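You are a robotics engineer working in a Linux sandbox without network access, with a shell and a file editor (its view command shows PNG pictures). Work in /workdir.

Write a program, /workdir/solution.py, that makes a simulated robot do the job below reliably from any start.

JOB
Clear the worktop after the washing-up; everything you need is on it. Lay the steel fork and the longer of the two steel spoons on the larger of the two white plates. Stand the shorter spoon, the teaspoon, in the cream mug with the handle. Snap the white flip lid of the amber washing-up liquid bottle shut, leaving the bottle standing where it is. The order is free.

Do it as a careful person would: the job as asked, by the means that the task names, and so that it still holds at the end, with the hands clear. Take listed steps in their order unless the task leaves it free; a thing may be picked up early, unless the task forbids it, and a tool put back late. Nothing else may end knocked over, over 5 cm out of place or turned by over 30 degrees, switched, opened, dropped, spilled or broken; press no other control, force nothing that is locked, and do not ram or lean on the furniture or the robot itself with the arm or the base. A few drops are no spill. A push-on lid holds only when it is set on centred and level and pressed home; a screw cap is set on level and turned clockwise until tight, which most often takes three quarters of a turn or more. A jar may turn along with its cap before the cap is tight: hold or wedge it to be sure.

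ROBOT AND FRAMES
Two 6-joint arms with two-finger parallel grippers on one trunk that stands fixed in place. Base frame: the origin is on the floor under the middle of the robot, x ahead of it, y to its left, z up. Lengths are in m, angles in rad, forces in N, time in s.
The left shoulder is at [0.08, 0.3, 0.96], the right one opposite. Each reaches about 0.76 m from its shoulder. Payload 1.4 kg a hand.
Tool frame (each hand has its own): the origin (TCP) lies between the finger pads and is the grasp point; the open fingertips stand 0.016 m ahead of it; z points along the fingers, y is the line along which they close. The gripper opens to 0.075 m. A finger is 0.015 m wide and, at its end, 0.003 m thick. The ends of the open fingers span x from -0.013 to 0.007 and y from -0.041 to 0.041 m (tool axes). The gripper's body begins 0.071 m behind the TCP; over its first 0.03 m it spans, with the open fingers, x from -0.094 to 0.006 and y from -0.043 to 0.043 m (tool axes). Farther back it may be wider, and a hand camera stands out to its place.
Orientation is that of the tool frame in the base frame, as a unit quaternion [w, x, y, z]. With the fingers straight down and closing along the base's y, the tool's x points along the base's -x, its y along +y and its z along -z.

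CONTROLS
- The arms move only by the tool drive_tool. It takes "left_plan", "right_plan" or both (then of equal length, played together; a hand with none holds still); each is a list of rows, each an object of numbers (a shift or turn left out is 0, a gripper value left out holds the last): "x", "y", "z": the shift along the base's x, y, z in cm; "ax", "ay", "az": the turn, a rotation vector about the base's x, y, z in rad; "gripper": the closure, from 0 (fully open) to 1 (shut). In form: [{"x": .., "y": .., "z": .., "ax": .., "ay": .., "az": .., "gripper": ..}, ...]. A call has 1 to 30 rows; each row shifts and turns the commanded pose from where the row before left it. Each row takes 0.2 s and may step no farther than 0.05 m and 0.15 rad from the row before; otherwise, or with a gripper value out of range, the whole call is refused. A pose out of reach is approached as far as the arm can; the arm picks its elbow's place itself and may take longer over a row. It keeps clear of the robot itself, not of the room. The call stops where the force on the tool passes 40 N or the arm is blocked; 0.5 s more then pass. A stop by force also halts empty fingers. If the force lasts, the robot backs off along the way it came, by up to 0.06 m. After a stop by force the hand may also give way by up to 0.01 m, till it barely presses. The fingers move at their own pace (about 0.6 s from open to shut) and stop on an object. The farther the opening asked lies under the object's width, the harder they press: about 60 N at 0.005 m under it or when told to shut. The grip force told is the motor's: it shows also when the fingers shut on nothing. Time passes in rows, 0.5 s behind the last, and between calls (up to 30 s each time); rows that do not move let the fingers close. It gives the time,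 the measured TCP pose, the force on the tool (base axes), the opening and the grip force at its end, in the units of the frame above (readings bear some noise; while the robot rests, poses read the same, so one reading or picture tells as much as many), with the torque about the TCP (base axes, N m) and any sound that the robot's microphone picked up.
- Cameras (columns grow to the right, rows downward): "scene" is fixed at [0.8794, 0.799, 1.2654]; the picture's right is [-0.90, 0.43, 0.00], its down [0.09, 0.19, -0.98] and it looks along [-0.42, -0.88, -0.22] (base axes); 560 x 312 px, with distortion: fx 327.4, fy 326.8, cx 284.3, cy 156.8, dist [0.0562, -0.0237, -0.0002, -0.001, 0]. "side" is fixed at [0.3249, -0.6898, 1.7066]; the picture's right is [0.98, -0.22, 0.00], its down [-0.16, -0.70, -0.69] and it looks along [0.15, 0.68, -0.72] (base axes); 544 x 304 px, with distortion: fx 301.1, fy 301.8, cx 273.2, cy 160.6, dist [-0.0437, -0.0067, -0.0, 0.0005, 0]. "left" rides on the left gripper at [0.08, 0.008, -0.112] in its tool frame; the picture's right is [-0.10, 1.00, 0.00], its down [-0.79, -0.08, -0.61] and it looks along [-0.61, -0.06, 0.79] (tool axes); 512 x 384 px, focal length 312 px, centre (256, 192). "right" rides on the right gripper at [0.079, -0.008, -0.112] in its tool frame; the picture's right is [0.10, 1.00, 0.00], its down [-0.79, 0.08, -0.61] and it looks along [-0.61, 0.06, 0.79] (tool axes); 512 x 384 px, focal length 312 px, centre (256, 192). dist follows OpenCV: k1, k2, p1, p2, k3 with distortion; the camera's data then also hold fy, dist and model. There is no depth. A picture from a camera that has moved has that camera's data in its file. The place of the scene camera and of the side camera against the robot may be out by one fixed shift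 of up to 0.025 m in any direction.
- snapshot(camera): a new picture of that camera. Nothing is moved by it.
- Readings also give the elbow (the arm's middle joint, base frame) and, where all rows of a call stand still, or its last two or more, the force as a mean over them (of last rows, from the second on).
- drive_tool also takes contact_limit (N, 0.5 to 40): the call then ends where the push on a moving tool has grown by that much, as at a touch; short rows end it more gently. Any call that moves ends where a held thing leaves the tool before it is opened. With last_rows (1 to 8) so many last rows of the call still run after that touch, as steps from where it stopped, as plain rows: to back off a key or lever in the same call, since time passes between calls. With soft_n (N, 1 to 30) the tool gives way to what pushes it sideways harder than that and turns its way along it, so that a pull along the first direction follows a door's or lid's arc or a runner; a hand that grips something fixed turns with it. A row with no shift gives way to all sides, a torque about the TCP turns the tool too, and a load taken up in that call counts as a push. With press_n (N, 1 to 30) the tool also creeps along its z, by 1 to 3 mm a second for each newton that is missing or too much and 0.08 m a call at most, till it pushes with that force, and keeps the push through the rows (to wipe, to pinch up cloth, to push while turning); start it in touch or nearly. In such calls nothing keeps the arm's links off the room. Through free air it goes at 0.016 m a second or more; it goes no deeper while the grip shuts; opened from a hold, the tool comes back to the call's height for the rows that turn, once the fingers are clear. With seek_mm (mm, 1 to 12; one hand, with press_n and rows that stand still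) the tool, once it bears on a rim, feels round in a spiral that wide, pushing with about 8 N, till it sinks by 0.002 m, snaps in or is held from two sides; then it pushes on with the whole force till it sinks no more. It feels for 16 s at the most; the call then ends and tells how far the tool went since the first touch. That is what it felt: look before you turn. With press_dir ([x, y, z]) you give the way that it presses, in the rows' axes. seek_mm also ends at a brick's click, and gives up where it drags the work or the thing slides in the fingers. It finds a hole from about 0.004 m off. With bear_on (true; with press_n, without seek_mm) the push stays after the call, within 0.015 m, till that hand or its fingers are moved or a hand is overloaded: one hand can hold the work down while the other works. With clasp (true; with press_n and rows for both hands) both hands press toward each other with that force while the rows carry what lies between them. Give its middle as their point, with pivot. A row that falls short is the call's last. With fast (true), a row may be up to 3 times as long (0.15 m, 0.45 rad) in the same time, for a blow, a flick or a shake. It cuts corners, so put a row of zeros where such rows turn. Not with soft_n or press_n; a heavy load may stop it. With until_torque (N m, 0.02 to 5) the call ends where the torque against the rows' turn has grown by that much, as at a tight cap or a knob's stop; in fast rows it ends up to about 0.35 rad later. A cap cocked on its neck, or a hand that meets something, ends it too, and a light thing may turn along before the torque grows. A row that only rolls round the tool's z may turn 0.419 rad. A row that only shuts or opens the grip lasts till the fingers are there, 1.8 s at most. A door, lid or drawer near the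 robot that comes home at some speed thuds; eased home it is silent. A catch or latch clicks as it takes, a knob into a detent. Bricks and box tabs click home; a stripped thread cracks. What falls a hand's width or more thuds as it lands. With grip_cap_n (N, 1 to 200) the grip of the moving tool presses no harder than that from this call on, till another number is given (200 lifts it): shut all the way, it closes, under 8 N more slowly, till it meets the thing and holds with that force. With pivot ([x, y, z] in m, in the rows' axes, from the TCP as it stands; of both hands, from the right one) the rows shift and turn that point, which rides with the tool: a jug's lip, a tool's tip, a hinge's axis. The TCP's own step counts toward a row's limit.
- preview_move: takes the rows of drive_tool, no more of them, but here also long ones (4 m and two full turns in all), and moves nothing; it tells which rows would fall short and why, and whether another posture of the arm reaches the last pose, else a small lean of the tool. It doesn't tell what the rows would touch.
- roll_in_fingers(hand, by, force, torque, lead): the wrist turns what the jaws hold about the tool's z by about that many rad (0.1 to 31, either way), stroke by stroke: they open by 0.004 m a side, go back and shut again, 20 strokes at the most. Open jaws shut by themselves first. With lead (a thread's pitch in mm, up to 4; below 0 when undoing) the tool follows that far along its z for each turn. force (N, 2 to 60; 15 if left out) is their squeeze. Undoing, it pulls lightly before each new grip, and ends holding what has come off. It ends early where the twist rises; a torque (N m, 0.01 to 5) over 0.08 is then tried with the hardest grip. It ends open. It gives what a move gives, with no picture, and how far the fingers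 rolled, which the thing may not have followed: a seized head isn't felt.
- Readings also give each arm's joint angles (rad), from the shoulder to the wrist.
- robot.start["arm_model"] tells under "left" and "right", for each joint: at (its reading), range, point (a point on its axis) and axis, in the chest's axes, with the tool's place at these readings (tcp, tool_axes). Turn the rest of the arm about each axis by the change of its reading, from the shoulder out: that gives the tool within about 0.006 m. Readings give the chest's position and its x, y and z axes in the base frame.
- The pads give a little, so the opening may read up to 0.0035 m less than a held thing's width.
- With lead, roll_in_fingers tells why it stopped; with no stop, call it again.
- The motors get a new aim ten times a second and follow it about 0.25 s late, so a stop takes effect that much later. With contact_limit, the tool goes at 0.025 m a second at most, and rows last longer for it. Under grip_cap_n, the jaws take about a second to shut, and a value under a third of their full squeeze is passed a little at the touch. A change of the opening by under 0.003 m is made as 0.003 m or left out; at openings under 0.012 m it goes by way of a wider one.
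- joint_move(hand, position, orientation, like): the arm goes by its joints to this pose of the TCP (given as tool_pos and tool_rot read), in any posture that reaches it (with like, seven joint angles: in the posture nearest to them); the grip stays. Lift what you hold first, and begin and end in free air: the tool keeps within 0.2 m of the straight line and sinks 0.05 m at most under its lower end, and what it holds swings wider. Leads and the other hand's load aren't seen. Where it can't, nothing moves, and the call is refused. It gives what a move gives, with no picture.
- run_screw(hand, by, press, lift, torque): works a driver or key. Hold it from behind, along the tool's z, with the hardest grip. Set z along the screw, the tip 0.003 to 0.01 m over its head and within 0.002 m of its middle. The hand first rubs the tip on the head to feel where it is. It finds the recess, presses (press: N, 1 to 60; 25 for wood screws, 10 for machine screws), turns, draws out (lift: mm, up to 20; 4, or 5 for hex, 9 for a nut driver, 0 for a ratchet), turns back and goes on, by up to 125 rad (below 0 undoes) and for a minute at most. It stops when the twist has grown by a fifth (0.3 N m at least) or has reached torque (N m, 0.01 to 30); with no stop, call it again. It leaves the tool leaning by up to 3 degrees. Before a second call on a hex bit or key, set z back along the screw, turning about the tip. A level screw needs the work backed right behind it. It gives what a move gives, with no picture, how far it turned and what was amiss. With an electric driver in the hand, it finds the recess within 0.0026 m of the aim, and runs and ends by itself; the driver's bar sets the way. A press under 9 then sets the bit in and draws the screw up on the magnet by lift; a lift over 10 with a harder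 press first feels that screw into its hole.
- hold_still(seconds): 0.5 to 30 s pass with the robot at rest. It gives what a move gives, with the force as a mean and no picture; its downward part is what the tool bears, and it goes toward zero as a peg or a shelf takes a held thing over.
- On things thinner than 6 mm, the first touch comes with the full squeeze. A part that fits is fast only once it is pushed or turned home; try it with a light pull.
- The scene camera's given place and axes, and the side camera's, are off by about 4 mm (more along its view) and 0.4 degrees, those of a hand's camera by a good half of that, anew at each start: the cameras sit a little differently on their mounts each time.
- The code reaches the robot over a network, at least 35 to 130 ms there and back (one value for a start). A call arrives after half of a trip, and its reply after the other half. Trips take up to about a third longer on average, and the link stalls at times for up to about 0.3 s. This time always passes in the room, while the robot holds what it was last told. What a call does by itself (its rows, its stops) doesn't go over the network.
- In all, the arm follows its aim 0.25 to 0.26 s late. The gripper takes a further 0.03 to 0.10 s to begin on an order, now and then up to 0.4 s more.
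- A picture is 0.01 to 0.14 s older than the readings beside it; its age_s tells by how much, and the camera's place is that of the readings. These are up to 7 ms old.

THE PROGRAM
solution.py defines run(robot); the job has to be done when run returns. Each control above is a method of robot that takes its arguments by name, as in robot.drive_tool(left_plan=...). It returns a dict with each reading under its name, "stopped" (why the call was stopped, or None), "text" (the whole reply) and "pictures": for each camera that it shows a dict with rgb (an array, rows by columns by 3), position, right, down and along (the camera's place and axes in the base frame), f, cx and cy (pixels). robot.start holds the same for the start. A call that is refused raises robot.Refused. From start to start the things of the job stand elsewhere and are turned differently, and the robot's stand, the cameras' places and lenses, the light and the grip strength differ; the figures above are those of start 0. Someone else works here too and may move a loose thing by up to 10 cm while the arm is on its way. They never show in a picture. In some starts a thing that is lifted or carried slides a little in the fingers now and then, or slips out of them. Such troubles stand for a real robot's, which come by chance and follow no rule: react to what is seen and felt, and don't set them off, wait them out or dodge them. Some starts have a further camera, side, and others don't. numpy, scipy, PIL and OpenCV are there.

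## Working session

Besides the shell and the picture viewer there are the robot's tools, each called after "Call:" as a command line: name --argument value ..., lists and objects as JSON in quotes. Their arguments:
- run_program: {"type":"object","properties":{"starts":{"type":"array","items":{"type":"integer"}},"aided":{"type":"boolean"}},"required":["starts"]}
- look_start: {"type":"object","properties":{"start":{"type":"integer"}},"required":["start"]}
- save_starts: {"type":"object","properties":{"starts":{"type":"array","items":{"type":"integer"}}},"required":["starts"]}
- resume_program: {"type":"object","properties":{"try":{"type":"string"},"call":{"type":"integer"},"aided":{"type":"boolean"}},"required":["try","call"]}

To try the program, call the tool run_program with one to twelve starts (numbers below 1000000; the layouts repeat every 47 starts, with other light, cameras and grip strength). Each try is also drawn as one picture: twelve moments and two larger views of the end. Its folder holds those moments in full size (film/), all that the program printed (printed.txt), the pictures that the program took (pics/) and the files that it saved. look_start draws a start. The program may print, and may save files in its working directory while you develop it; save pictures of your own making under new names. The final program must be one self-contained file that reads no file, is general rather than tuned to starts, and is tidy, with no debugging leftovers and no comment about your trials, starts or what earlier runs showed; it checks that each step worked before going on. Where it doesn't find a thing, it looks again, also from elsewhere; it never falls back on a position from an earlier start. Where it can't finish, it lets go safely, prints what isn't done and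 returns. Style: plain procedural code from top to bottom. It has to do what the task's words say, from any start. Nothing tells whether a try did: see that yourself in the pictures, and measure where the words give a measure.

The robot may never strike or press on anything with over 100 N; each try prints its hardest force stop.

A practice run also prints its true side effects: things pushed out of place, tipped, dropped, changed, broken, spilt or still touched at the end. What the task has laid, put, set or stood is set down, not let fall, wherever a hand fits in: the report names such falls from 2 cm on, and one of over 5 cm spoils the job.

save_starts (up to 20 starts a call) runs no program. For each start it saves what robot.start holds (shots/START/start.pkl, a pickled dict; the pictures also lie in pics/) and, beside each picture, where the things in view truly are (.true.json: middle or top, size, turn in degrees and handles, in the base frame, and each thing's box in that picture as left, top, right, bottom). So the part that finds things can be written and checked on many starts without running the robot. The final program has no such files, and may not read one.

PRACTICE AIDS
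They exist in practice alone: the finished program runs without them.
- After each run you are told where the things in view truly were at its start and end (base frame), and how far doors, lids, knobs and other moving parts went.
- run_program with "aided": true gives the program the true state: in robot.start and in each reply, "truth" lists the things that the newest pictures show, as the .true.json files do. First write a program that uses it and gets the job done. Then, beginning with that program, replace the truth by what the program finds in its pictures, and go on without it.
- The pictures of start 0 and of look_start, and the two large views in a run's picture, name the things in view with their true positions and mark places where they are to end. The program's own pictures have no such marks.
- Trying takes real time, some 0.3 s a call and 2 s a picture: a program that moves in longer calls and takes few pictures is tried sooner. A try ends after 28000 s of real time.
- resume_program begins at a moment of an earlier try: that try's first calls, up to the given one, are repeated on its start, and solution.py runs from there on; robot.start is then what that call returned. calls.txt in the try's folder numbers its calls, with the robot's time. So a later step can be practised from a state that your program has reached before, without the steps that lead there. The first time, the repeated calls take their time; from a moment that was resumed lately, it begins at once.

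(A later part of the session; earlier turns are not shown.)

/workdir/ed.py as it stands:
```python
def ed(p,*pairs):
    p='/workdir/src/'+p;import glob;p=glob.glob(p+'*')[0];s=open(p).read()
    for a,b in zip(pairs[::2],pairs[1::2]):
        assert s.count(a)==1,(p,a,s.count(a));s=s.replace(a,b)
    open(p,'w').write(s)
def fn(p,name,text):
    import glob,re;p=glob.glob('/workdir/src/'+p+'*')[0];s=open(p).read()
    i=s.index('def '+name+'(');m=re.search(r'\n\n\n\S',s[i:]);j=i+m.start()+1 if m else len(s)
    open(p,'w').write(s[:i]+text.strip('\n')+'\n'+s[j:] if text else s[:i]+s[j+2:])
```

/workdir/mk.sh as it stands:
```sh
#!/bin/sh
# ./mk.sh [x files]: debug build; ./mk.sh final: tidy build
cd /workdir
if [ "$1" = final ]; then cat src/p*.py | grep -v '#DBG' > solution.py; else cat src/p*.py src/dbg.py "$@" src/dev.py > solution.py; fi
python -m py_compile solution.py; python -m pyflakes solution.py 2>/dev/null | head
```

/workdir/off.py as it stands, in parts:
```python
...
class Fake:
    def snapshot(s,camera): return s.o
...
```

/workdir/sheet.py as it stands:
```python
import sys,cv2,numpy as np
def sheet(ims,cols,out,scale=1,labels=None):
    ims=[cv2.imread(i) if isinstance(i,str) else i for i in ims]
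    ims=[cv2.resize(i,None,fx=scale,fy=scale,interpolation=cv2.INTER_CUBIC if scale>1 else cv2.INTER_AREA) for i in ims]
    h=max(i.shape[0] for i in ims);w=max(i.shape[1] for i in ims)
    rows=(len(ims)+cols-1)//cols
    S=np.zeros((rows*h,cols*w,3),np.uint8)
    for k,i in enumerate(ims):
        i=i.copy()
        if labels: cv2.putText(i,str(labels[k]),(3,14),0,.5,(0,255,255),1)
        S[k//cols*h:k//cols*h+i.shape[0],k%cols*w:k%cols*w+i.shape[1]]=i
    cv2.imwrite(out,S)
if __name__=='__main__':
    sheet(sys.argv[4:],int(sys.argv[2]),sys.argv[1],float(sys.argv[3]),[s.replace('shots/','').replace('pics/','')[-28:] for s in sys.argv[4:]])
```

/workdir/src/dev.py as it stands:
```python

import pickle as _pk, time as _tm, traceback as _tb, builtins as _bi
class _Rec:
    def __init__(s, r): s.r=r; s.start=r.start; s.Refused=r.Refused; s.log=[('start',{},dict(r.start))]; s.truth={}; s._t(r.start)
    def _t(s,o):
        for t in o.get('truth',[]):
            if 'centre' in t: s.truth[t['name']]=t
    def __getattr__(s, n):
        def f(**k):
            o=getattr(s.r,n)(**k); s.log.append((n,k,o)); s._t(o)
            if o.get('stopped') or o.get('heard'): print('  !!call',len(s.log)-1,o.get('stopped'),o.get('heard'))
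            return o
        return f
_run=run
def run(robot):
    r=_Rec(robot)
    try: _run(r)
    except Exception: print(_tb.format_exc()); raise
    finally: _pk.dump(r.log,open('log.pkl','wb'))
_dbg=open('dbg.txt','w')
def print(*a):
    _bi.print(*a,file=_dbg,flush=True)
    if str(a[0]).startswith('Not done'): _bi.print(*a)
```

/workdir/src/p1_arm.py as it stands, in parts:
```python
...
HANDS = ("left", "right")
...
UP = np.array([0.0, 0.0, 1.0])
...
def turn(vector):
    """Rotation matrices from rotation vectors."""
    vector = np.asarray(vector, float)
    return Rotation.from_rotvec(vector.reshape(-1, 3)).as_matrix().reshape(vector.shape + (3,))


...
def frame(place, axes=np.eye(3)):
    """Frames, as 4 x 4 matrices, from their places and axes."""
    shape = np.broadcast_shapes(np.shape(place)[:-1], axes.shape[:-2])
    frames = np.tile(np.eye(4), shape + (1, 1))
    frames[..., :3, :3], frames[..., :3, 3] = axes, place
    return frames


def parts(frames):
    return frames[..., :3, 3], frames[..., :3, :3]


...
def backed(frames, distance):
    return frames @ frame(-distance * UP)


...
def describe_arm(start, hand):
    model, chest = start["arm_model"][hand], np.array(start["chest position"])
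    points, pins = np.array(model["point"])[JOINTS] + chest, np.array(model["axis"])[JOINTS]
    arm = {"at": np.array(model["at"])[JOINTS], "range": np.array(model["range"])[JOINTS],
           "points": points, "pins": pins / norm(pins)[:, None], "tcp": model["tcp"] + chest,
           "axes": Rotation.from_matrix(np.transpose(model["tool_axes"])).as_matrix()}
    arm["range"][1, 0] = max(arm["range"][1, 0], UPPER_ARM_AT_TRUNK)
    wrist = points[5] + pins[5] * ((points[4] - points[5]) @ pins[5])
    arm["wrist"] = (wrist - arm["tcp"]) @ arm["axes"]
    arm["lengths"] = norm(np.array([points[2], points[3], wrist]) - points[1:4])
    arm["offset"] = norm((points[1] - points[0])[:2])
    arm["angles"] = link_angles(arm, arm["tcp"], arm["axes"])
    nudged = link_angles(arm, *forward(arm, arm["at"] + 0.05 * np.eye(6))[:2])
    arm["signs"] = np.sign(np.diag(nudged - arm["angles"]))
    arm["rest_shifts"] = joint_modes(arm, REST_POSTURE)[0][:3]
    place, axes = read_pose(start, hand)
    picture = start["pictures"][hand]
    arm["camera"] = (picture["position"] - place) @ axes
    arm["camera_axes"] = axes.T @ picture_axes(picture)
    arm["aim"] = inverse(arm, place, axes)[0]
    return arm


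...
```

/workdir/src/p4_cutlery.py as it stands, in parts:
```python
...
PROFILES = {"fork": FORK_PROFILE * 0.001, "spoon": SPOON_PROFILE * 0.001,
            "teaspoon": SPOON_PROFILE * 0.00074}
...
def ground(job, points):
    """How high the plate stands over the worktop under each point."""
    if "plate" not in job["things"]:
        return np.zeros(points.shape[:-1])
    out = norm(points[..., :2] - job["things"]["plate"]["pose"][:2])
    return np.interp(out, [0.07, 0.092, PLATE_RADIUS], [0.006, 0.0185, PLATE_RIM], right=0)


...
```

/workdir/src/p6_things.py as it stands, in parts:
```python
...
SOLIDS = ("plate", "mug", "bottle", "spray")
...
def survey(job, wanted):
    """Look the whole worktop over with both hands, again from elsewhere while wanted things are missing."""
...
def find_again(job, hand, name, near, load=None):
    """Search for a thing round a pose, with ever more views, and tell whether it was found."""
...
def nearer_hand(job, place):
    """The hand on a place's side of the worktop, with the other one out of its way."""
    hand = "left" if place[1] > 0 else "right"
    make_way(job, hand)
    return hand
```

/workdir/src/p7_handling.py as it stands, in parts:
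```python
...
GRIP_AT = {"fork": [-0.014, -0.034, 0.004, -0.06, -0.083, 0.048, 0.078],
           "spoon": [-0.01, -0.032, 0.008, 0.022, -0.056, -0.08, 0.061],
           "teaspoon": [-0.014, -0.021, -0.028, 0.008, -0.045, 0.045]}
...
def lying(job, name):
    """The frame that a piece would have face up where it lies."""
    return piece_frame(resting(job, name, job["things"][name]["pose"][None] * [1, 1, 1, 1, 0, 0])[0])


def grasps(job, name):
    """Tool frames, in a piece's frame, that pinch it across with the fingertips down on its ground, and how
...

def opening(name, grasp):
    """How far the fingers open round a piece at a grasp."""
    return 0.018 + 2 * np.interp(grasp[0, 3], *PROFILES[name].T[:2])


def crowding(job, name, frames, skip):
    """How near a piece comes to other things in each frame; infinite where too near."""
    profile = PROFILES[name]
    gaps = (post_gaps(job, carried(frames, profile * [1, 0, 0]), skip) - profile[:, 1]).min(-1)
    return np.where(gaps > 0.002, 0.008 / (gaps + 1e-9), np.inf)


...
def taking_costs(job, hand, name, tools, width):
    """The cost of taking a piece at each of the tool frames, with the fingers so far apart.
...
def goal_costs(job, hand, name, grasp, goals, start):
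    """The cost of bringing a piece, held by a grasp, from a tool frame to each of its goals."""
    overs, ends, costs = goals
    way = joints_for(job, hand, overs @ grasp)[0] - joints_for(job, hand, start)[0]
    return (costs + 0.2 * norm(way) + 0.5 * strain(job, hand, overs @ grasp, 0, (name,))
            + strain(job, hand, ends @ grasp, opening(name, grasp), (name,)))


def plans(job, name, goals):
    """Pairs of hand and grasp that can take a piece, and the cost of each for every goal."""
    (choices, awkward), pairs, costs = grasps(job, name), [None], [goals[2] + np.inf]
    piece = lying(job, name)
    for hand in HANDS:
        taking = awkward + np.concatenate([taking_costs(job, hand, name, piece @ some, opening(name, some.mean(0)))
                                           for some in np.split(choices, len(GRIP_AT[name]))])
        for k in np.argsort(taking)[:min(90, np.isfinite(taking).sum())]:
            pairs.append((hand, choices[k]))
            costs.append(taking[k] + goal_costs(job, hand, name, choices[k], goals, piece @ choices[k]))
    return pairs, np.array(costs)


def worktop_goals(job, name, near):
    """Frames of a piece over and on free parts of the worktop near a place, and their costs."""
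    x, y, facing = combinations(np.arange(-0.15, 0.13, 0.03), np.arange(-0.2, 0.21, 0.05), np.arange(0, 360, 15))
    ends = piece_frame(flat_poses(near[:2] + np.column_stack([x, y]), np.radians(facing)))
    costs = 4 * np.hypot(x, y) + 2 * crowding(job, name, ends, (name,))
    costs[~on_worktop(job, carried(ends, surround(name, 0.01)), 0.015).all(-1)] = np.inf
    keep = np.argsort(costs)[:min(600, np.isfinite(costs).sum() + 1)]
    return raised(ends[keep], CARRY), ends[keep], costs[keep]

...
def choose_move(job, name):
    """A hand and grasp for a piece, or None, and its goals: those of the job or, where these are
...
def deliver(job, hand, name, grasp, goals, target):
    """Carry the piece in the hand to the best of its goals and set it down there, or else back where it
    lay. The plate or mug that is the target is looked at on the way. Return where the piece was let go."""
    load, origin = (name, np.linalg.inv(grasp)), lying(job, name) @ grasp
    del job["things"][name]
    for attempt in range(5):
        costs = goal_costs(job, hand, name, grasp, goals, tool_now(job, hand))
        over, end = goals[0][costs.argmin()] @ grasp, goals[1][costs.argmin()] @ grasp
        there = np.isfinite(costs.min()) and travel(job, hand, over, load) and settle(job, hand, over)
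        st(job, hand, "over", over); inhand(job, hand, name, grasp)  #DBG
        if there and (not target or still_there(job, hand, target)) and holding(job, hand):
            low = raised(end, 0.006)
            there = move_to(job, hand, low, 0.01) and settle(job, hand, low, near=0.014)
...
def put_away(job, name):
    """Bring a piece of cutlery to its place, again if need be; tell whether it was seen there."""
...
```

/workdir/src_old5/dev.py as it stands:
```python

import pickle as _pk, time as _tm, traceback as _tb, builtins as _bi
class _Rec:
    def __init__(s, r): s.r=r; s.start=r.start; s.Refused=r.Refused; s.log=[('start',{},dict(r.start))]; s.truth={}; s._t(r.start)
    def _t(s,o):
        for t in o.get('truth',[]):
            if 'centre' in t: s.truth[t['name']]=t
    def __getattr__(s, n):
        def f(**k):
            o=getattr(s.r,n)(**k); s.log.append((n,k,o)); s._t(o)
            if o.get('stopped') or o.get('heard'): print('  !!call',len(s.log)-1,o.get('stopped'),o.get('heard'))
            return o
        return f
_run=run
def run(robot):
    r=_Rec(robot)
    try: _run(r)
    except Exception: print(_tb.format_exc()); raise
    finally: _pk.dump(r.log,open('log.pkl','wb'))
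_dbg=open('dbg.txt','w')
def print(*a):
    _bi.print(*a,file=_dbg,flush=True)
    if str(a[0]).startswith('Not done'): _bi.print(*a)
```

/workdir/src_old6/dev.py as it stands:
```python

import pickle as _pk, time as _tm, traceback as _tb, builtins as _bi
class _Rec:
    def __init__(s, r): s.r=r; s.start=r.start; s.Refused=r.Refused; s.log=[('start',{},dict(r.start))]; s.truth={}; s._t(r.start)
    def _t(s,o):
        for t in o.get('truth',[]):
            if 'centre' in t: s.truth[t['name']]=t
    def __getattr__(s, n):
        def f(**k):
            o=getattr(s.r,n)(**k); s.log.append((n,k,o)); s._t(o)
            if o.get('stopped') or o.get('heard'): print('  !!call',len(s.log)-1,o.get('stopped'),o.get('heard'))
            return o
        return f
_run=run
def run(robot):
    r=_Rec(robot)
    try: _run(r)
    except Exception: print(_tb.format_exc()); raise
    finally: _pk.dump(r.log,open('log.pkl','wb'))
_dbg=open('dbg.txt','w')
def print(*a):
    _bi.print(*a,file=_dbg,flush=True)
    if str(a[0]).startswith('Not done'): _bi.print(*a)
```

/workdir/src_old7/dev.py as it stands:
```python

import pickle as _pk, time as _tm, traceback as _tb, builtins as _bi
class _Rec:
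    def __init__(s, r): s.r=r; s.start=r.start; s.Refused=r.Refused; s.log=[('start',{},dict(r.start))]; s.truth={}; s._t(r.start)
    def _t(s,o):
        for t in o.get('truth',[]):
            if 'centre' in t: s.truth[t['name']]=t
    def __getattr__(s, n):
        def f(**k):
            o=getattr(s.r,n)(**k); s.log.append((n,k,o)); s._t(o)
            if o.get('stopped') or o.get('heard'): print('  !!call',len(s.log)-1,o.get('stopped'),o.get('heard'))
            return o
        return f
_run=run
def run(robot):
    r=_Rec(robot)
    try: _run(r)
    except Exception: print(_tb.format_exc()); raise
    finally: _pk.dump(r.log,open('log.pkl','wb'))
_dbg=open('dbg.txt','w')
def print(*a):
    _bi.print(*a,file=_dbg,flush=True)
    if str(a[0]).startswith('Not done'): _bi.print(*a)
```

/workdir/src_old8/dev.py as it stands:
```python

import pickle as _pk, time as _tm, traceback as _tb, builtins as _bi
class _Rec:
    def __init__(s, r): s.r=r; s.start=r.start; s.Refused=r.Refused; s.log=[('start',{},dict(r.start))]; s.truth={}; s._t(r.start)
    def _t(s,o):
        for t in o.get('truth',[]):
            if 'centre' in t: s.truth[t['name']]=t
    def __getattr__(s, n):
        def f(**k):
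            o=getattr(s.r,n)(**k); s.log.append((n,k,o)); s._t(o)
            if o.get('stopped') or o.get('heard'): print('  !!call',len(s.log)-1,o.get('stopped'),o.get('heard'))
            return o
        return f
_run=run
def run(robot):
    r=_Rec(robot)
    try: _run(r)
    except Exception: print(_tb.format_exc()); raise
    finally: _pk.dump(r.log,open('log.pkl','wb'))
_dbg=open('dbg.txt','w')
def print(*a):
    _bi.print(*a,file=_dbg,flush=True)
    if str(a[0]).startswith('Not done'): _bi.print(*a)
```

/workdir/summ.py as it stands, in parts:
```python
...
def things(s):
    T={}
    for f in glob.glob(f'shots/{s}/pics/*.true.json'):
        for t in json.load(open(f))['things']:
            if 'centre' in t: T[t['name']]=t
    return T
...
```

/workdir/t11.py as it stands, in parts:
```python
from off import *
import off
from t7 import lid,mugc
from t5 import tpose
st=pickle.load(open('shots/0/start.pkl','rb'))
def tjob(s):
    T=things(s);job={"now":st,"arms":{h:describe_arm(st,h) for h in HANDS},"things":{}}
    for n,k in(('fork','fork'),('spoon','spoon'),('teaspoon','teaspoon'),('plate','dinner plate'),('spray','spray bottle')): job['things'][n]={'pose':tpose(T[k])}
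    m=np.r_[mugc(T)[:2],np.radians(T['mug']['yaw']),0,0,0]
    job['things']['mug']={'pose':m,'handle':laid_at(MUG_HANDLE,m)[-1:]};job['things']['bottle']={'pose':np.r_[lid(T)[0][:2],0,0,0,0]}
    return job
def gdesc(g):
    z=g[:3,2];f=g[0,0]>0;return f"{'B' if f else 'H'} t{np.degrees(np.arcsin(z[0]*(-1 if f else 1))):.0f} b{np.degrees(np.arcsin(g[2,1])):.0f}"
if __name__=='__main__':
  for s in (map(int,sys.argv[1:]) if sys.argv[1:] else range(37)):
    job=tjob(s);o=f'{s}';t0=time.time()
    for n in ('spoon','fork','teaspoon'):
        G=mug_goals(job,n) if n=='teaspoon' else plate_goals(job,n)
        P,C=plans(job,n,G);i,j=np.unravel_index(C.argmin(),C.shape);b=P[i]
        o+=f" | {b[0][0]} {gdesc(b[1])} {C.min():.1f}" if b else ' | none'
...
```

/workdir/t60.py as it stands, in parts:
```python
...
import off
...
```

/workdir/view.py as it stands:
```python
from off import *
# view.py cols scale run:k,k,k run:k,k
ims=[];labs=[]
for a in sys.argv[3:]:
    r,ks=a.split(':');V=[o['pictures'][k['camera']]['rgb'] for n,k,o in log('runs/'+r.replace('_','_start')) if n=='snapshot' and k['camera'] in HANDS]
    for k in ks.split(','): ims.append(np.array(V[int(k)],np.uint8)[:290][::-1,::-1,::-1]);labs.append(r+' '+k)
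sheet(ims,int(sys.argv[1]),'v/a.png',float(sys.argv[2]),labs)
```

```bash
cd /workdir && export OMP_NUM_THREADS=1 OPENBLAS_NUM_THREADS=1 && cat > e71.py <<'E'
from ed import *
ed('p7','''def opening(name, grasp):
    """How far the fingers open round a piece at a grasp."""
    return 0.018 + 2 * np.interp(grasp[0, 3], *PROFILES[name].T[:2])
''','''def askew(grasp, angle):
    """Grasps turned about the upright through their pinch."""
    pinch = parts(backed(grasp, -0.005))[0]
    return frame(pinch, turn(angle * UP)) @ frame(-pinch) @ grasp


def squared(grasp):
    """A grasp as it is once the shutting fingers have turned the piece square to them."""
    return askew(grasp, np.arctan(grasp[0, 1] / grasp[1, 1]))


def opening(name, grasp):
    """How far the fingers open round a piece at each grasp."""
    return 0.018 + 2 * np.interp(grasp[..., 0, 3], *PROFILES[name].T[:2]) + 0.03 * np.abs(grasp[..., 0, 1])
''','''    load, origin = (name, np.linalg.inv(grasp)), lying(job, name) @ grasp
''','''    origin, grasp = lying(job, name) @ grasp, squared(grasp)
    load = name, np.linalg.inv(grasp)
''')
fn('p7','plans','''
def plans(job, name, goals):
    """Pairs of hand and grasp that can take a piece, and the cost of each for every goal.
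    Where no square grasp is handy, grasps askew are weighed too, if the piece has room to turn."""
    (square, awkward), pairs, costs = grasps(job, name), [None], [goals[2] + np.inf]
    piece, least = lying(job, name), np.inf
    for skew in np.radians([0, -15, 15, -30, 30, -45, 45]):
        choices, extra = askew(square, skew), 3 + 4 * abs(skew)
        if least < extra + 2.5:
            break
        turning = extra + crowding(job, name, piece @ choices @ np.linalg.inv(square), (name,)) if skew else 0
        for hand in HANDS:
            taking = awkward + turning + np.concatenate([
                taking_costs(job, hand, name, piece @ some, opening(name, some).mean())
                for some in np.split(choices, len(GRIP_AT[name]))])
            least = min(least, taking.min())
            for k in np.argsort(taking)[:min(90, np.isfinite(taking).sum())]:
                pairs.append((hand, choices[k]))
                costs.append(taking[k] + goal_costs(job, hand, name, squared(choices[k]), goals, piece @ choices[k]))
    return pairs, np.array(costs)
''')
ed('dbg','''    z=g[:3,2];f=g[0,0]>0;return f"{'B' if f else 'H'} t''','''    k=np.degrees(np.arctan(g[0,1]/g[1,1]));g=squared(g);z=g[:3,2];f=g[0,0]>0;return (f"SKEW{k:.0f} " if abs(k)>1 else "")+f"{'B' if f else 'H'} t''')
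E
python e71.py && cat > t61.py <<'E'
import off
from off import *
from t11 import tjob
from t60 import H
for s,n,p in H:
    job=tjob(s);edge=job['things']['spray']['pose'][0]-.13;job.update(missed=[],front=edge-.01)
    vars(off).update(on_worktop=lambda job,p,m:((p[...,0]>edge+.015)&(p[...,0]<edge+.225)&(ground(job,p)==0)))
    job['things'][n]['pose']=p;t0=time.time();c,g,t=choose_move(job,n)
    print(s,n,p[:2].round(2),round(np.degrees(p[2])),c and (c[0],gdesc(c[1]),round(float(squared(c[1])[0,1]),4)),t,round(time.time()-t0,1),flush=True)
T=[things(s) for s in range(47)]
print({(round(t['side plate']['centre'][0]-t['spray bottle']['centre'][0],2),round(t['side plate']['centre'][1]-t['spray bottle']['centre'][1],2)) for t in T if 'side plate' in t},T[46]['side plate'])
E
python t61.py
```

```text
46 fork [0.57 0.35] -86 ('left', 'SKEW15 H t-20 b4 s7', 0.0) None 4.8
46 fork [0.58 0.35] -73 ('left', 'SKEW30 H t-20 b9 s7', 0.0) None 5.3
46 fork [0.58 0.35] -59 ('left', 'SKEW45 H t-20 b9 s7', -0.0) None 5.9
18 spoon [0.64 0.33] -81 ('left', 'B t10 b-22 s20', -0.0) plate 5.2
22 fork [0.59 0.26] -61 ('left', 'SKEW30 B t20 b-15 s4', -0.0) plate 6.3
32 fork [0.64 0.35] 101 ('left', 'SKEW45 H t40 b-9 s-15', -0.0) plate 5.9
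36 spoon [0.47 0.46] 117 ('left', 'SKEW-15 B t10 b0 s-80', 0.0) None 8.6
42 teaspoon [ 0.47 -0.28] -134 ('right', 'B t-0 b-15 s-47', 0.0) mug 4.7
46 fork [0.57 0.34] -82 ('left', 'SKEW30 B t40 b0 s4', 0.0) plate 5.7
46 fork [0.56 0.35] -87 ('left', 'SKEW15 H t-20 b4 s7', 0.0) None 6.0
3 fork [0.57 0.16] -67 ('left', 'SKEW-30 H t40 b15 s4', 0.0) plate 6.7
3 fork [0.6  0.17] -71 ('left', 'SKEW45 B t40 b-15 s4', -0.0) plate 7.1
3 fork [0.53 0.21] -98 ('left', 'SKEW30 B t40 b9 s4', 0.0) plate 7.0
3 fork [0.61 0.15] -76 ('left', 'SKEW-45 H t40 b15 s4', -0.0) plate 6.8
3 fork [0.59 0.21] -78 ('left', 'SKEW45 B t40 b-4 s4', -0.0) plate 6.7
3 fork [0.59 0.19] -86 ('left', 'SKEW30 B t40 b-9 s-13', 0.0) plate 5.8
3 teaspoon [ 0.46 -0.28] 176 ('right', 'B t10 b0 s-20', 0.0) mug 2.7
3 teaspoon [ 0.47 -0.38] 174 ('right', 'B t20 b-22 s8', 0.0) None 2.9
5 fork [0.55 0.33] -100 ('left', 'SKEW15 H t-20 b0 s7', -0.0) None 5.5
19 spoon [0.56 0.17] -74 ('left', 'SKEW45 B t40 b-9 s5', -0.0) plate 7.3
21 fork [0.6  0.33] -84 ('left', 'SKEW15 H t-20 b9 s-10', 0.0) None 5.3
21 fork [0.57 0.35] -77 ('left', 'SKEW30 H t-20 b4 s7', -0.0) None 7.3
23 teaspoon [ 0.55 -0.13] -196 ('right', 'B t40 b-22 s8', -0.0) None 3.5
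27 spoon [0.58 0.52] -87 None None 5.8
27 spoon [0.53 0.46] -119 ('left', 'B t40 b22 s67', -0.0) plate 6.2
27 spoon [0.55 0.47] -91 ('left', 'H t-20 b4 s65', 0.0) None 5.1
{(0.21, -0.05)} {'name': 'side plate', 'centre': [0.71, 0.355, 0.91], 'size': [0.2, 0.197, 0.02], 'yaw': -90.0, 'tilt': 0, 'foot_top_z': [0.9, 0.92]}
```

```bash
cd /workdir && export OMP_NUM_THREADS=1 OPENBLAS_NUM_THREADS=1 && python - <<'E'
import pickle,json,numpy as np
s=pickle.load(open('shots/46/start.pkl','rb'))
A=json.loads(json.dumps({k:s[k] for k in('arm_model','chest position')},default=lambda a:a.tolist()))
open('src/x_resume.py','w').write(f'''
_ARM={A!r}
_begin=begin
def begin(robot):
    s=dict(_ARM); s.update(robot.hold_still(seconds=0.5)); s['pictures']={{h:robot.snapshot(camera=h)['pictures'][h] for h in HANDS}}
    robot.start=s; robot.log[:]=[('start',{{}},s)]
    job=_begin(robot); job['to do'].remove('lid'); return job
def run(robot):
    job=begin(robot); survey(job,{{*SOLIDS,*PROFILES}}); print(put_away(job,'fork'))
''')
E
./mk.sh src/x_resume.py
```

```text
(no output)
```

Call:
resume_program --try "038_start46" --call 89 --aided true

```text
start 46: the program ran to its end; ended at 347 s after 76 calls; force stops 0; side effects: none; picture: runs/041_start46/film.png
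truly, at the start (base frame, m): fork middle [0.572, 0.267, 0.911], turned -87.0 degrees; dinner plate middle [0.5, -0.033, 0.912], turned -90.0 degrees; spoon middle [0.411, 0.201, 0.909], turned 137.0 degrees; teaspoon middle [0.507, -0.298, 0.907], turned 37.0 degrees; mug top [0.517, -0.473, 0.907], turned 121.0 degrees; flip lid of the washing-up liquid middle [0.741, -0.154, 1.113], turned to 70.0 degrees (shut 0.0, open 150.0); mug middle [0.508, -0.458, 0.947], turned 121.0 degrees; spray bottle middle [0.5, 0.403, 1.035], turned -90.0 degrees; spray bottle trigger middle [0.5, 0.439, 1.125], turned to -0.0 degrees (shut 0.0, open 20.0); middle cupboard drawer middle [0.675, -0.37, 0.777], slid to 0.0 (shut 0.0, open 0.665); top drawer unit drawer middle [0.675, 0.19, 0.777], slid to 0.0 (shut 0.0, open 0.665); side plate middle [0.71, 0.355, 0.91], turned -90.0 degrees
truly, at the end (base frame, m): fork middle [0.504, -0.047, 0.922], turned -171.0 degrees; dinner plate middle [0.5, -0.033, 0.912], turned -90.0 degrees; spoon middle [0.411, 0.201, 0.909], turned 137.0 degrees; teaspoon middle [0.507, -0.298, 0.907], turned 37.0 degrees; mug top [0.517, -0.473, 0.907], turned 121.0 degrees; flip lid of the washing-up liquid middle [0.743, -0.139, 1.101], turned to -0.0 degrees (shut 0.0, open 150.0); mug middle [0.508, -0.458, 0.947], turned 121.0 degrees; spray bottle middle [0.5, 0.403, 1.035], turned -90.0 degrees
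truly, parts that move: flip lid of the washing-up liquid turns from 0 (shut) to 150 (open) degrees: 70 at the start, -0 to 70 on the way, -0 at the end; spray bottle trigger turns from 0 (shut) to 20 (open) degrees: -0 at the start, -0 to -0 on the way, -0 at the end; middle cupboard drawer slides from 0 (shut) to 665 (open) mm: 0 at the start, 0 to 0 on the way, 0 at the end; top drawer unit drawer slides from 0 (shut) to 665 (open) mm: 0 at the start, 0 to 0 on the way, 0 at the end; second drawer unit drawer slides from 0 (shut) to 665 (open) mm: 0 at the start, 0 to 0 on the way, 0 at the end
```

```bash
cd /workdir && export OMP_NUM_THREADS=1 OPENBLAS_NUM_THREADS=1 && ls -d runs/04* && cut -c1-170 runs/041_start46/dbg.txt
```

```text
runs/041_start46
note plate [ 0.5   -0.032  0.     0.     0.     0.   ] 0.77 v0+12 truth [0.5, -0.033, 0.912] -90.0 0
note mug [ 0.515 -0.467  0.     0.     0.     0.   ] 0.42 v0+12 truth [0.508, -0.458, 0.947] 121.0 0
note bottle [ 0.735 -0.135 -0.333  0.     0.     0.   ] 0.47 v0+12
note spray [ 0.503  0.397 -1.571  0.     0.     0.   ] 0.85 v0+12 truth [0.5, 0.403, 1.035] -90.0 0
note spoon [ 0.412  0.2    2.372 -0.     0.    -0.056] 0.72 v0+12 truth [0.411, 0.201, 0.909] 137.0 0
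note teaspoon [ 0.506 -0.295  0.632 -0.     0.    -0.06 ] 0.75 v0+12 truth [0.507, -0.298, 0.907] 37.0 0
note fork [ 0.568  0.35   4.61   0.001  0.015 -0.32 ] 0.44 v0+12 truth [0.571, 0.355, 0.911] -86.0 0
note fork [ 0.571  0.353  4.776 -0.     0.     0.028] 0.96 v12+3 truth [0.571, 0.355, 0.911] -86.0 0
== fork left SKEW30 B t40 b0 s54 plate
  hover c38 tipz 67 err [-5 -4 10] [ 0.1  0.  -1.3] F [-5.  2. -2.] w 0.0 41.4
  confirm fork v15 [0 0 0] seen 0.93 score 0.66
  confirm fork v16 [ 0 -2  0] seen 0.65 score 0.66
  near c45 tipz 18 err [0 0 3] [-0.  -0.1 -0.2] F [-11.   3.  -2.] w 0.058 0.0
  down c47 tipz 2 err [2 3 2] [-0.  -0.5 -0.1] F [ 2. -2.  5.] w 0.058 0.7
  lifted c50 tipz 49 err [-4  1  4] [ 0.5  0.3 -0.4] F [-5.  1. -2.] w 0.0041 52.8
    inhand [ 3 26 10] 87 1.0
  over c54 tipz 44 err [ 0  0 -1] [ 0.1  0.3 -0.2] F [ 1. -1. -2.] w 0.0041 53.2
    inhand [-3  2  7] 88 0.0
  confirm plate v17 [ 3 -1  0] seen 0.42 score 0.59
  low c61 tipz 25 err [ 2 -1  7] [-0.5 -0.8  0.1] F [-3.  5.  3.] w 0.0041 53.0
    inhand [-3  0  8] 87 4.0
  confirm plate v18 [-1 -1  0] seen 0.42 score 0.62
  end c64 tipz 25 err [ 2 -1 13] [-0.5 -0.9  0.1] F [-3.  3.  5.] w 0.0041 52.5
note fork [ 0.5   -0.045  3.268  0.014 -0.045 -0.06 ] 0.88 v19+3 truth [0.504, -0.047, 0.922] -171.0 5
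True
```

```bash
cd /workdir && export OMP_NUM_THREADS=1 OPENBLAS_NUM_THREADS=1 && python view.py 3 0.8 041_46:12,13,14,16,17,19 && sed -n '140,156p' runs/038_start46/calls.txt | tr '\n' ';'
```

```text
140 310.0 s snapshot;141 312.5 s drive_tool;142 312.6 s snapshot;143 321.6 s drive_tool;144 321.7 s snapshot;145 339.4 s drive_tool;146 343.6 s drive_tool;147 345.6 s drive_tool;148 345.7 s snapshot;149 347.3 s drive_tool;150 349.1 s drive_tool;151 349.2 s snapshot;152 351.3 s drive_tool;153 352.5 s drive_tool;154 353.9 s drive_tool;155 356.2 s drive_tool;156 357.4 s drive_tool;
```

View /workdir/v/a.png

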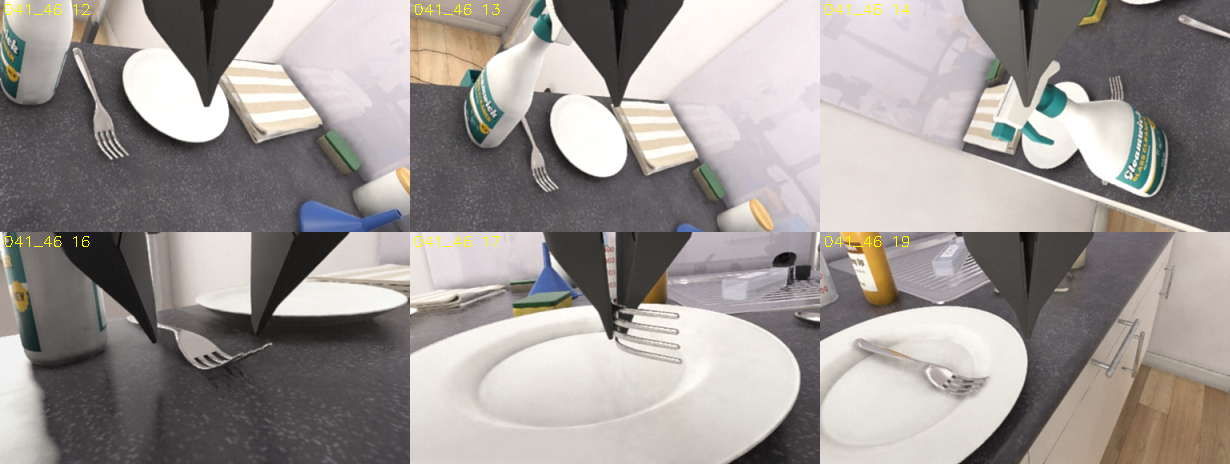

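Call:
resume_program --try "038_start46" --call 160 --aided true

```text
start 46: the program ran to its end; ended at 662 s after 143 calls; force stops 0; side effects: none; picture: runs/042_start46/film.png
truly, at the start (base frame, m): fork middle [0.572, 0.267, 0.911], turned -87.0 degrees; dinner plate middle [0.5, -0.033, 0.912], turned -90.0 degrees; spoon middle [0.411, 0.201, 0.909], turned 137.0 degrees; teaspoon middle [0.507, -0.298, 0.907], turned 37.0 degrees; mug top [0.517, -0.473, 0.907], turned 121.0 degrees; flip lid of the washing-up liquid middle [0.741, -0.154, 1.113], turned to 70.0 degrees (shut 0.0, open 150.0); mug middle [0.508, -0.458, 0.947], turned 121.0 degrees; spray bottle middle [0.5, 0.403, 1.035], turned -90.0 degrees; spray bottle trigger middle [0.5, 0.439, 1.125], turned to -0.0 degrees (shut 0.0, open 20.0); middle cupboard drawer middle [0.675, -0.37, 0.777], slid to 0.0 (shut 0.0, open 0.665); top drawer unit drawer middle [0.675, 0.19, 0.777], slid to 0.0 (shut 0.0, open 0.665); side plate middle [0.71, 0.355, 0.91], turned -90.0 degrees
truly, at the end (base frame, m): fork middle [0.51, -0.015, 0.923], turned 150.0 degrees; dinner plate middle [0.5, -0.032, 0.912], turned -90.0 degrees; spoon middle [0.411, 0.201, 0.909], turned 137.0 degrees; teaspoon middle [0.507, -0.298, 0.907], turned 37.0 degrees; mug top [0.517, -0.473, 0.907], turned 121.0 degrees; flip lid of the washing-up liquid middle [0.743, -0.139, 1.101], turned to -0.0 degrees (shut 0.0, open 150.0); mug middle [0.508, -0.458, 0.947], turned 121.0 degrees; spray bottle middle [0.5, 0.403, 1.035], turned -90.0 degrees
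truly, parts that move: flip lid of the washing-up liquid turns from 0 (shut) to 150 (open) degrees: 70 at the start, -0 to 70 on the way, -0 at the end; spray bottle trigger turns from 0 (shut) to 20 (open) degrees: -0 at the start, -0 to -0 on the way, -0 at the end; middle cupboard drawer slides from 0 (shut) to 665 (open) mm: 0 at the start, 0 to 0 on the way, 0 at the end; top drawer unit drawer slides from 0 (shut) to 665 (open) mm: 0 at the start, 0 to 0 on the way, 0 at the end; second drawer unit drawer slides from 0 (shut) to 665 (open) mm: 0 at the start, 0 to 0 on the way, 0 at the end
```

```bash
cd /workdir && d=$(ls -d runs/04* | tail -1); echo $d; tail -n +7 $d/dbg.txt | cut -c1-170; awk 'NR>=262 && NR<=296' runs/038_start46/calls.txt | tr '\n' ';'
```

```text
runs/042_start46
note fork [ 0.611 -0.014  1.124  0.025 -0.3    0.32 ] 0.38 v0+12 truth [0.584, 0.354, 0.911] -73.0 0
note fork [ 0.617 -0.017  1.197  0.025 -0.3    0.32 ] 0.32 v12+3 truth [0.584, 0.354, 0.911] -73.0 0
note fork [ 0.586  0.048  1.768  0.025 -0.3    0.32 ] 0.28 v12+4 truth [0.584, 0.354, 0.911] -73.0 0
note fork [ 0.49   0.076  2.136  0.025 -0.3    0.3  ] 0.25 v12+5 truth [0.584, 0.354, 0.911] -73.0 0
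note fork [ 0.588  0.35  -1.301 -0.     0.     0.12 ] 0.55 v0+29 truth [0.584, 0.354, 0.911] -73.0 0
note fork [ 0.586  0.352 -1.278 -0.     0.     0.024] 1.0 v29+3 truth [0.584, 0.354, 0.911] -73.0 0
== fork left SKEW30 H t-20 b9 s7 None
  hover c77 tipz 74 err [-2 -3  3] [ 0.1 -0.4  0.2] F [-8.  0. -2.] w 0.0 27.6
  confirm fork v32 [0 1 0] seen 0.75 score 0.8
  confirm fork v33 [ 0 -1  0] seen 0.49 score 0.85
  near c85 tipz 18 err [ 0  0 -1] [-0.1  0.3 -0.1] F [-5.  0. -1.] w 0.0391 0.1
  down c86 tipz 6 err [ 0 -2  6] [-0.1 -0.3  0.1] F [-0. -2.  5.] w 0.0391 0.1
  lifted c89 tipz 46 err [-2  1  1] [0.3 0.  0.4] F [-6.  0. -1.] w 0.005 52.8
    inhand [-3  4 -1] 2 0.0
  over c93 tipz 46 err [0 0 0] [0.1 0.  0. ] F [ 8. -2. -1.] w 0.005 52.5
    inhand [-4 -1 -1] 2 0.0
  !!call 96 stopped in row 3 (left hand): the held thing left the tool; the commanded pose is now the measured one None
  low c96 tipz 33 err [ 0  1 26] [-0.1 -0.4 -0. ] F [ 0.  0. -0.] w 0.0 39.8
    inhand [-11 -39 -12] 8 0.0
note fork [ 0.561  0.275  3.888 -0.     0.     0.028] 0.68 v34+3 truth [0.558, 0.281, 0.92] -132.0 8
== fork left B t30 b0 s4 plate
  hover c107 tipz 68 err [-3 -1  3] [-0.4 -0.1  0.5] F [-5.  1. -1.] w 0.0 39.8
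  confirm fork v37 [ 0  6 53] seen 0.93 score 0.56
  confirm fork v38 [-4 -4  0] seen 0.93 score 0.58
  near c114 tipz 16 err [ 0  0 -1] [-0.   0.2  0. ] F [-3.  0.  1.] w 0.0239 0.1
  down c115 tipz 1 err [1 0 1] [ 0.1 -0.2  0. ] F [-1. -1.  4.] w 0.0241 0.2
  lifted c118 tipz 45 err [-2  0  0] [ 0.1  0.4 -0.2] F [-2.  1. -0.] w 0.0067 53.3
    inhand [ 4  0 18] 8 0.0
  over c121 tipz 45 err [0 0 0] [ 0.1  0.3 -0.1] F [-6.  3. -2.] w 0.0067 53.4
    inhand [ 3 -1 16] 7 0.0
  confirm plate v39 [5 0 0] seen 0.31 score 0.88
  low c128 tipz 19 err [ 0  0 -2] [-0.1 -0.2  0.2] F [ 3. -2. -0.] w 0.0067 53.1
    inhand [ 3  0 16] 11 4.0
  confirm plate v40 [0 0 0] seen 0.28 score 0.54
  end c131 tipz 19 err [0 0 4] [-0.1 -0.2  0.1] F [ 6. -4.  2.] w 0.0067 53.2
note fork [ 0.501 -0.008  2.596  0.015  0.015 -0.32 ] 0.74 v41+3 truth [0.51, -0.015, 0.923] 150.0 7
True
262 586.6 s snapshot;263 589.2 s drive_tool;264 589.4 s snapshot;265 591.6 s drive_tool;266 591.7 s snapshot;267 594.3 s drive_tool;268 594.5 s snapshot;269 597.1 s drive_tool;270 597.2 s snapshot;271 629.8 s drive_tool;272 632.7 s drive_tool;273 632.8 s snapshot;274 635.5 s drive_tool;275 635.6 s snapshot;276 638.5 s drive_tool;277 638.6 s snapshot;278 646.2 s drive_tool;279 646.3 s snapshot;280 654.1 s drive_tool;281 654.2 s snapshot;282 663.4 s drive_tool;283 666.6 s drive_tool;284 668.4 s drive_tool;285 668.5 s snapshot;286 670.7 s drive_tool;287 672.5 s drive_tool;288 673.7 s drive_tool;289 673.8 s snapshot;290 676.3 s drive_tool;291 677.5 s drive_tool;292 679.7 s drive_tool;293 680.7 s drive_tool;294 684.9 s drive_tool;295 686.3 s drive_tool;296 687.8 s drive_tool;
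```

```bash
cd /workdir && cat >> src/x_resume.py <<'E'
def run(robot):
    job=begin(robot); job['to do'].remove('fork'); survey(job,{*SOLIDS,'spoon','teaspoon'}); job['to do'].append('fork')
    find_again(job,nearer_hand(job,[.5,.3]),'fork',np.array([0.572,0.266,-1.523,0,0,0])); print(put_away(job,'fork'))
E
./mk.sh src/x_resume.py
```

```text
(no output)
```

Call:
resume_program --try "038_start46" --call 540 --aided true

```text
start 46: the program ran to its end; ended at 1782 s after 219 calls; force stops 0; side effects: none; picture: runs/043_start46/film.png
truly, at the start (base frame, m): fork middle [0.572, 0.267, 0.911], turned -87.0 degrees; dinner plate middle [0.5, -0.033, 0.912], turned -90.0 degrees; spoon middle [0.411, 0.201, 0.909], turned 137.0 degrees; teaspoon middle [0.507, -0.298, 0.907], turned 37.0 degrees; mug top [0.517, -0.473, 0.907], turned 121.0 degrees; flip lid of the washing-up liquid middle [0.741, -0.154, 1.113], turned to 70.0 degrees (shut 0.0, open 150.0); mug middle [0.508, -0.458, 0.947], turned 121.0 degrees; spray bottle middle [0.5, 0.403, 1.035], turned -90.0 degrees; spray bottle trigger middle [0.5, 0.439, 1.125], turned to -0.0 degrees (shut 0.0, open 20.0); middle cupboard drawer middle [0.675, -0.37, 0.777], slid to 0.0 (shut 0.0, open 0.665); top drawer unit drawer middle [0.675, 0.19, 0.777], slid to 0.0 (shut 0.0, open 0.665); side plate middle [0.71, 0.355, 0.91], turned -90.0 degrees
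truly, at the end (base frame, m): fork middle [0.585, 0.351, 0.911], turned -59.0 degrees; dinner plate middle [0.5, -0.033, 0.912], turned -90.0 degrees; spoon middle [0.483, -0.051, 0.921], turned 103.0 degrees; teaspoon middle [0.534, -0.455, 0.972], turned -138.0 degrees; mug top [0.517, -0.473, 0.907], turned 121.0 degrees; flip lid of the washing-up liquid middle [0.743, -0.139, 1.101], turned to -0.0 degrees (shut 0.0, open 150.0); mug middle [0.508, -0.458, 0.947], turned 121.0 degrees; spray bottle middle [0.5, 0.403, 1.035], turned -90.0 degrees; spray bottle trigger middle [0.5, 0.439, 1.125], turned to -0.0 degrees (shut 0.0, open 20.0); washing-up liquid cap middle [0.743, -0.14, 1.091], turned 173.0 degrees; washing-up liquid middle [0.743, -0.14, 0.997], turned 173.0 degrees
truly, parts that move: flip lid of the washing-up liquid turns from 0 (shut) to 150 (open) degrees: 70 at the start, -0 to 70 on the way, -0 at the end; spray bottle trigger turns from 0 (shut) to 20 (open) degrees: -0 at the start, -0 to -0 on the way, -0 at the end; middle cupboard drawer slides from 0 (shut) to 665 (open) mm: 0 at the start, 0 to 0 on the way, 0 at the end; top drawer unit drawer slides from 0 (shut) to 665 (open) mm: 0 at the start, 0 to 0 on the way, 0 at the end; second drawer unit drawer slides from 0 (shut) to 665 (open) mm: 0 at the start, 0 to 0 on the way, 0 at the end; tank lid turns from 0 (shut) to 160 (open) degrees: 141.2 at the start, 141.2 to 141.2 on the way, 141.2 at the end
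```

```bash
cd /workdir; d=$(ls -d runs/04* | tail -1); echo $d; tail -n +5 $d/dbg.txt | cut -c1-170
```

```text
runs/043_start46
note spoon [ 0.481 -0.05   1.771  0.012 -0.09  -0.06 ] 0.8 v0+12 truth [0.483, -0.051, 0.921] 103.0 6
note teaspoon [ 0.49  -0.025  1.957  0.006  0.    -0.32 ] 0.28 v0+12 truth [0.534, -0.455, 0.972] -138.0 71
note teaspoon [ 0.534  0.004  2.526  0.012 -0.09   0.32 ] 0.48 v12+3 truth [0.534, -0.455, 0.972] -138.0 71
note teaspoon [ 0.492 -0.025  1.957  0.006  0.    -0.32 ] 0.47 v12+4 truth [0.534, -0.455, 0.972] -138.0 71
note teaspoon [ 0.492 -0.026  1.969  0.006  0.    -0.292] 0.48 v12+5 truth [0.534, -0.455, 0.972] -138.0 71
note teaspoon [ 0.493 -0.025  1.956  0.006  0.    -0.292] 0.29 v0+29 truth [0.534, -0.455, 0.972] -138.0 71
note teaspoon [ 0.496 -0.03   1.915  0.006  0.    -0.032] 0.45 v29+3 truth [0.534, -0.455, 0.972] -138.0 71
note teaspoon [ 0.493 -0.027  1.956  0.006  0.    -0.292] 0.46 v29+4 truth [0.534, -0.455, 0.972] -138.0 71
note teaspoon [ 0.493 -0.027  1.956  0.006  0.    -0.32 ] 0.45 v29+5 truth [0.534, -0.455, 0.972] -138.0 71
note teaspoon [ 0.586  0.349 -1.097 -0.     0.    -0.092] 0.37 v0+46 truth [0.534, -0.455, 0.972] -138.0 71
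note teaspoon [ 0.585  0.354 -1.066 -0.     0.    -0.3  ] 0.74 v46+3 truth [0.534, -0.455, 0.972] -138.0 71
note fork [0.667 0.253 2.433 0.    0.    0.   ] 0.14 v49+3 truth [0.585, 0.351, 0.911] -59.0 0
note fork [ 0.583  0.265 -1.481  0.001  0.     0.24 ] 0.1 v49+4 truth [0.585, 0.351, 0.911] -59.0 0
note fork [0.641 0.037 4.271 0.006 0.195 3.042] 0.14 v49+5 truth [0.585, 0.351, 0.911] -59.0 0
note fork [ 0.61   0.006  1.248  0.025 -0.3    0.32 ] 0.27 v54+12 truth [0.585, 0.351, 0.911] -59.0 0
note fork [ 0.617 -0.005  1.24   0.025 -0.3    0.32 ] 0.28 v66+3 truth [0.585, 0.351, 0.911] -59.0 0
note fork [ 0.618 -0.021  1.073  0.025 -0.3    0.32 ] 0.31 v66+4 truth [0.585, 0.351, 0.911] -59.0 0
note fork [ 0.616 -0.005  1.236  0.025 -0.3    0.32 ] 0.33 v66+5 truth [0.585, 0.351, 0.911] -59.0 0
note fork [ 0.608 -0.286  4.755  0.001  0.045  1.63 ] 0.12 v54+29 truth [0.585, 0.351, 0.911] -59.0 0
note fork [ 0.609 -0.287  4.757  0.001  0.045  1.63 ] 0.12 v54+41 truth [0.585, 0.351, 0.911] -59.0 0
False
```

```bash
cd /workdir && cat >> src/x_resume.py <<'E'
def run(robot):
    job=begin(robot); job['to do']=['spoon']; survey(job,{*SOLIDS,'spoon'}); job['to do']=['fork']
    find_again(job,nearer_hand(job,[.5,.3]),'fork',np.array([0.572,0.266,-1.523,0,0,0])); print(put_away(job,'fork'))
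E
./mk.sh src/x_resume.py
```

```text
(no output)
```

Call:
resume_program --try "038_start46" --call 540 --aided true

```text
start 46: the program ran to its end; ended at 1463 s after 111 calls; force stops 0; side effects: none; picture: runs/044_start46/film.png
truly, at the start (base frame, m): fork middle [0.572, 0.267, 0.911], turned -87.0 degrees; dinner plate middle [0.5, -0.033, 0.912], turned -90.0 degrees; spoon middle [0.411, 0.201, 0.909], turned 137.0 degrees; teaspoon middle [0.507, -0.298, 0.907], turned 37.0 degrees; mug top [0.517, -0.473, 0.907], turned 121.0 degrees; flip lid of the washing-up liquid middle [0.741, -0.154, 1.113], turned to 70.0 degrees (shut 0.0, open 150.0); mug middle [0.508, -0.458, 0.947], turned 121.0 degrees; spray bottle middle [0.5, 0.403, 1.035], turned -90.0 degrees; spray bottle trigger middle [0.5, 0.439, 1.125], turned to -0.0 degrees (shut 0.0, open 20.0); middle cupboard drawer middle [0.675, -0.37, 0.777], slid to 0.0 (shut 0.0, open 0.665); top drawer unit drawer middle [0.675, 0.19, 0.777], slid to 0.0 (shut 0.0, open 0.665); side plate middle [0.71, 0.355, 0.91], turned -90.0 degrees
truly, at the end (base frame, m): fork middle [0.52, -0.025, 0.923], turned -75.0 degrees; dinner plate middle [0.5, -0.033, 0.912], turned -90.0 degrees; spoon middle [0.483, -0.051, 0.921], turned 103.0 degrees; teaspoon middle [0.534, -0.455, 0.972], turned -138.0 degrees; mug top [0.517, -0.473, 0.907], turned 121.0 degrees; flip lid of the washing-up liquid middle [0.743, -0.139, 1.101], turned to -0.0 degrees (shut 0.0, open 150.0); mug middle [0.508, -0.458, 0.947], turned 121.0 degrees; spray bottle middle [0.5, 0.403, 1.035], turned -90.0 degrees; spray bottle trigger middle [0.5, 0.439, 1.125], turned to -0.0 degrees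 (shut 0.0, open 20.0)
truly, parts that move: flip lid of the washing-up liquid turns from 0 (shut) to 150 (open) degrees: 70 at the start, -0 to 70 on the way, -0 at the end; spray bottle trigger turns from 0 (shut) to 20 (open) degrees: -0 at the start, -0 to -0 on the way, -0 at the end; middle cupboard drawer slides from 0 (shut) to 665 (open) mm: 0 at the start, 0 to 0 on the way, 0 at the end; top drawer unit drawer slides from 0 (shut) to 665 (open) mm: 0 at the start, 0 to 0 on the way, 0 at the end; second drawer unit drawer slides from 0 (shut) to 665 (open) mm: 0 at the start, 0 to 0 on the way, 0 at the end
```

```bash
cd /workdir; d=$(ls -d runs/04* | tail -1); echo $d; tail -n +5 $d/dbg.txt | cut -c1-170
```

```text
runs/044_start46
note spoon [ 0.482 -0.05   1.769  0.012 -0.09  -0.056] 0.83 v0+12 truth [0.483, -0.051, 0.921] 103.0 6
note fork [ 0.59   0.348 -1.039 -0.     0.     0.032] 0.82 v12+3 truth [0.585, 0.351, 0.911] -59.0 0
== fork left SKEW45 H t-20 b9 s7 None
  hover c40 tipz 75 err [-1 -2  5] [-0.4 -0.4  0.1] F [-5.  1. -1.] w 0.0 40.5
  confirm fork v15 [ 0 -2  0] seen 0.79 score 0.82
  confirm fork v16 [0 0 0] seen 0.57 score 0.8
  near c48 tipz 15 err [ 1  0 -4] [-0.1  0.3 -0. ] F [ 4. -2. -0.] w 0.045 0.0
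  down c49 tipz 7 err [-1 -1  7] [-0.  -0.4  0. ] F [ 5. -3.  7.] w 0.045 0.0
  lifted c52 tipz 46 err [-1  1  0] [0.4 0.2 0. ] F [-7.  0. -2.] w 0.005 53.3
    inhand [-3  6 -1] 2 0.0
  over c56 tipz 45 err [-1  1 -1] [0.1 0.3 0.4] F [-2.  1.  1.] w 0.005 53.2
    inhand [-3  0 -1] 1 0.0
  low c62 tipz 12 err [1 0 5] [ 0.6 -1.  -0.3] F [-3. -1.  7.] w 0.005 53.3
    inhand [-3  0  0] 0 1.0
  end c64 tipz 12 err [ 1  0 11] [ 0.6 -1.  -0.3] F [ 0. -4.  9.] w 0.005 53.3
note fork [ 0.443  0.25  -1.31  -0.     0.     0.028] 0.96 v17+3 truth [0.44, 0.253, 0.911] -75.0 0
== fork left H t30 b9 s-15 plate
  hover c75 tipz 68 err [-1  0  4] [ 0.5 -0.1  0.3] F [ 0. -1.  1.] w 0.0 40.8
  confirm fork v20 [-1  0  0] seen 0.89 score 0.66
  confirm fork v21 [0 0 0] seen 0.91 score 0.64
  near c81 tipz 18 err [0 0 1] [ 0.2 -0.3  0.2] F [0. 0. 2.] w 0.0263 0.1
  down c82 tipz 4 err [0 2 3] [ 0.1 -0.   0.9] F [-1.  3.  9.] w 0.0265 0.7
  lifted c85 tipz 37 err [-4  0 -9] [0.2 1.7 0.7] F [ 0.  0. -3.] w 0.0065 53.1
    inhand [-1 -2  9] 1 2.0
  over c89 tipz 45 err [ 0  0 -1] [ 0.1 -0.1  0. ] F [-11.   8.  -5.] w 0.0065 52.5
    inhand [-2  0  8] 1 0.0
  confirm plate v22 [3 0 0] seen 0.33 score 0.79
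  low c96 tipz 23 err [0 0 1] [ 0.2  0.1 -0.1] F [-1.  1. -2.] w 0.0065 53.2
    inhand [-3  0  7] 5 4.0
  confirm plate v23 [0 0 0] seen 0.28 score 0.81
  end c99 tipz 17 err [-1  0  1] [ 0.1 -0.1  0.1] F [ 7. -5.  3.] w 0.0065 53.2
note fork [ 0.519 -0.025 -1.313  0.013 -0.075  0.06 ] 0.92 v24+3 truth [0.52, -0.025, 0.923] -75.0 7
True
```

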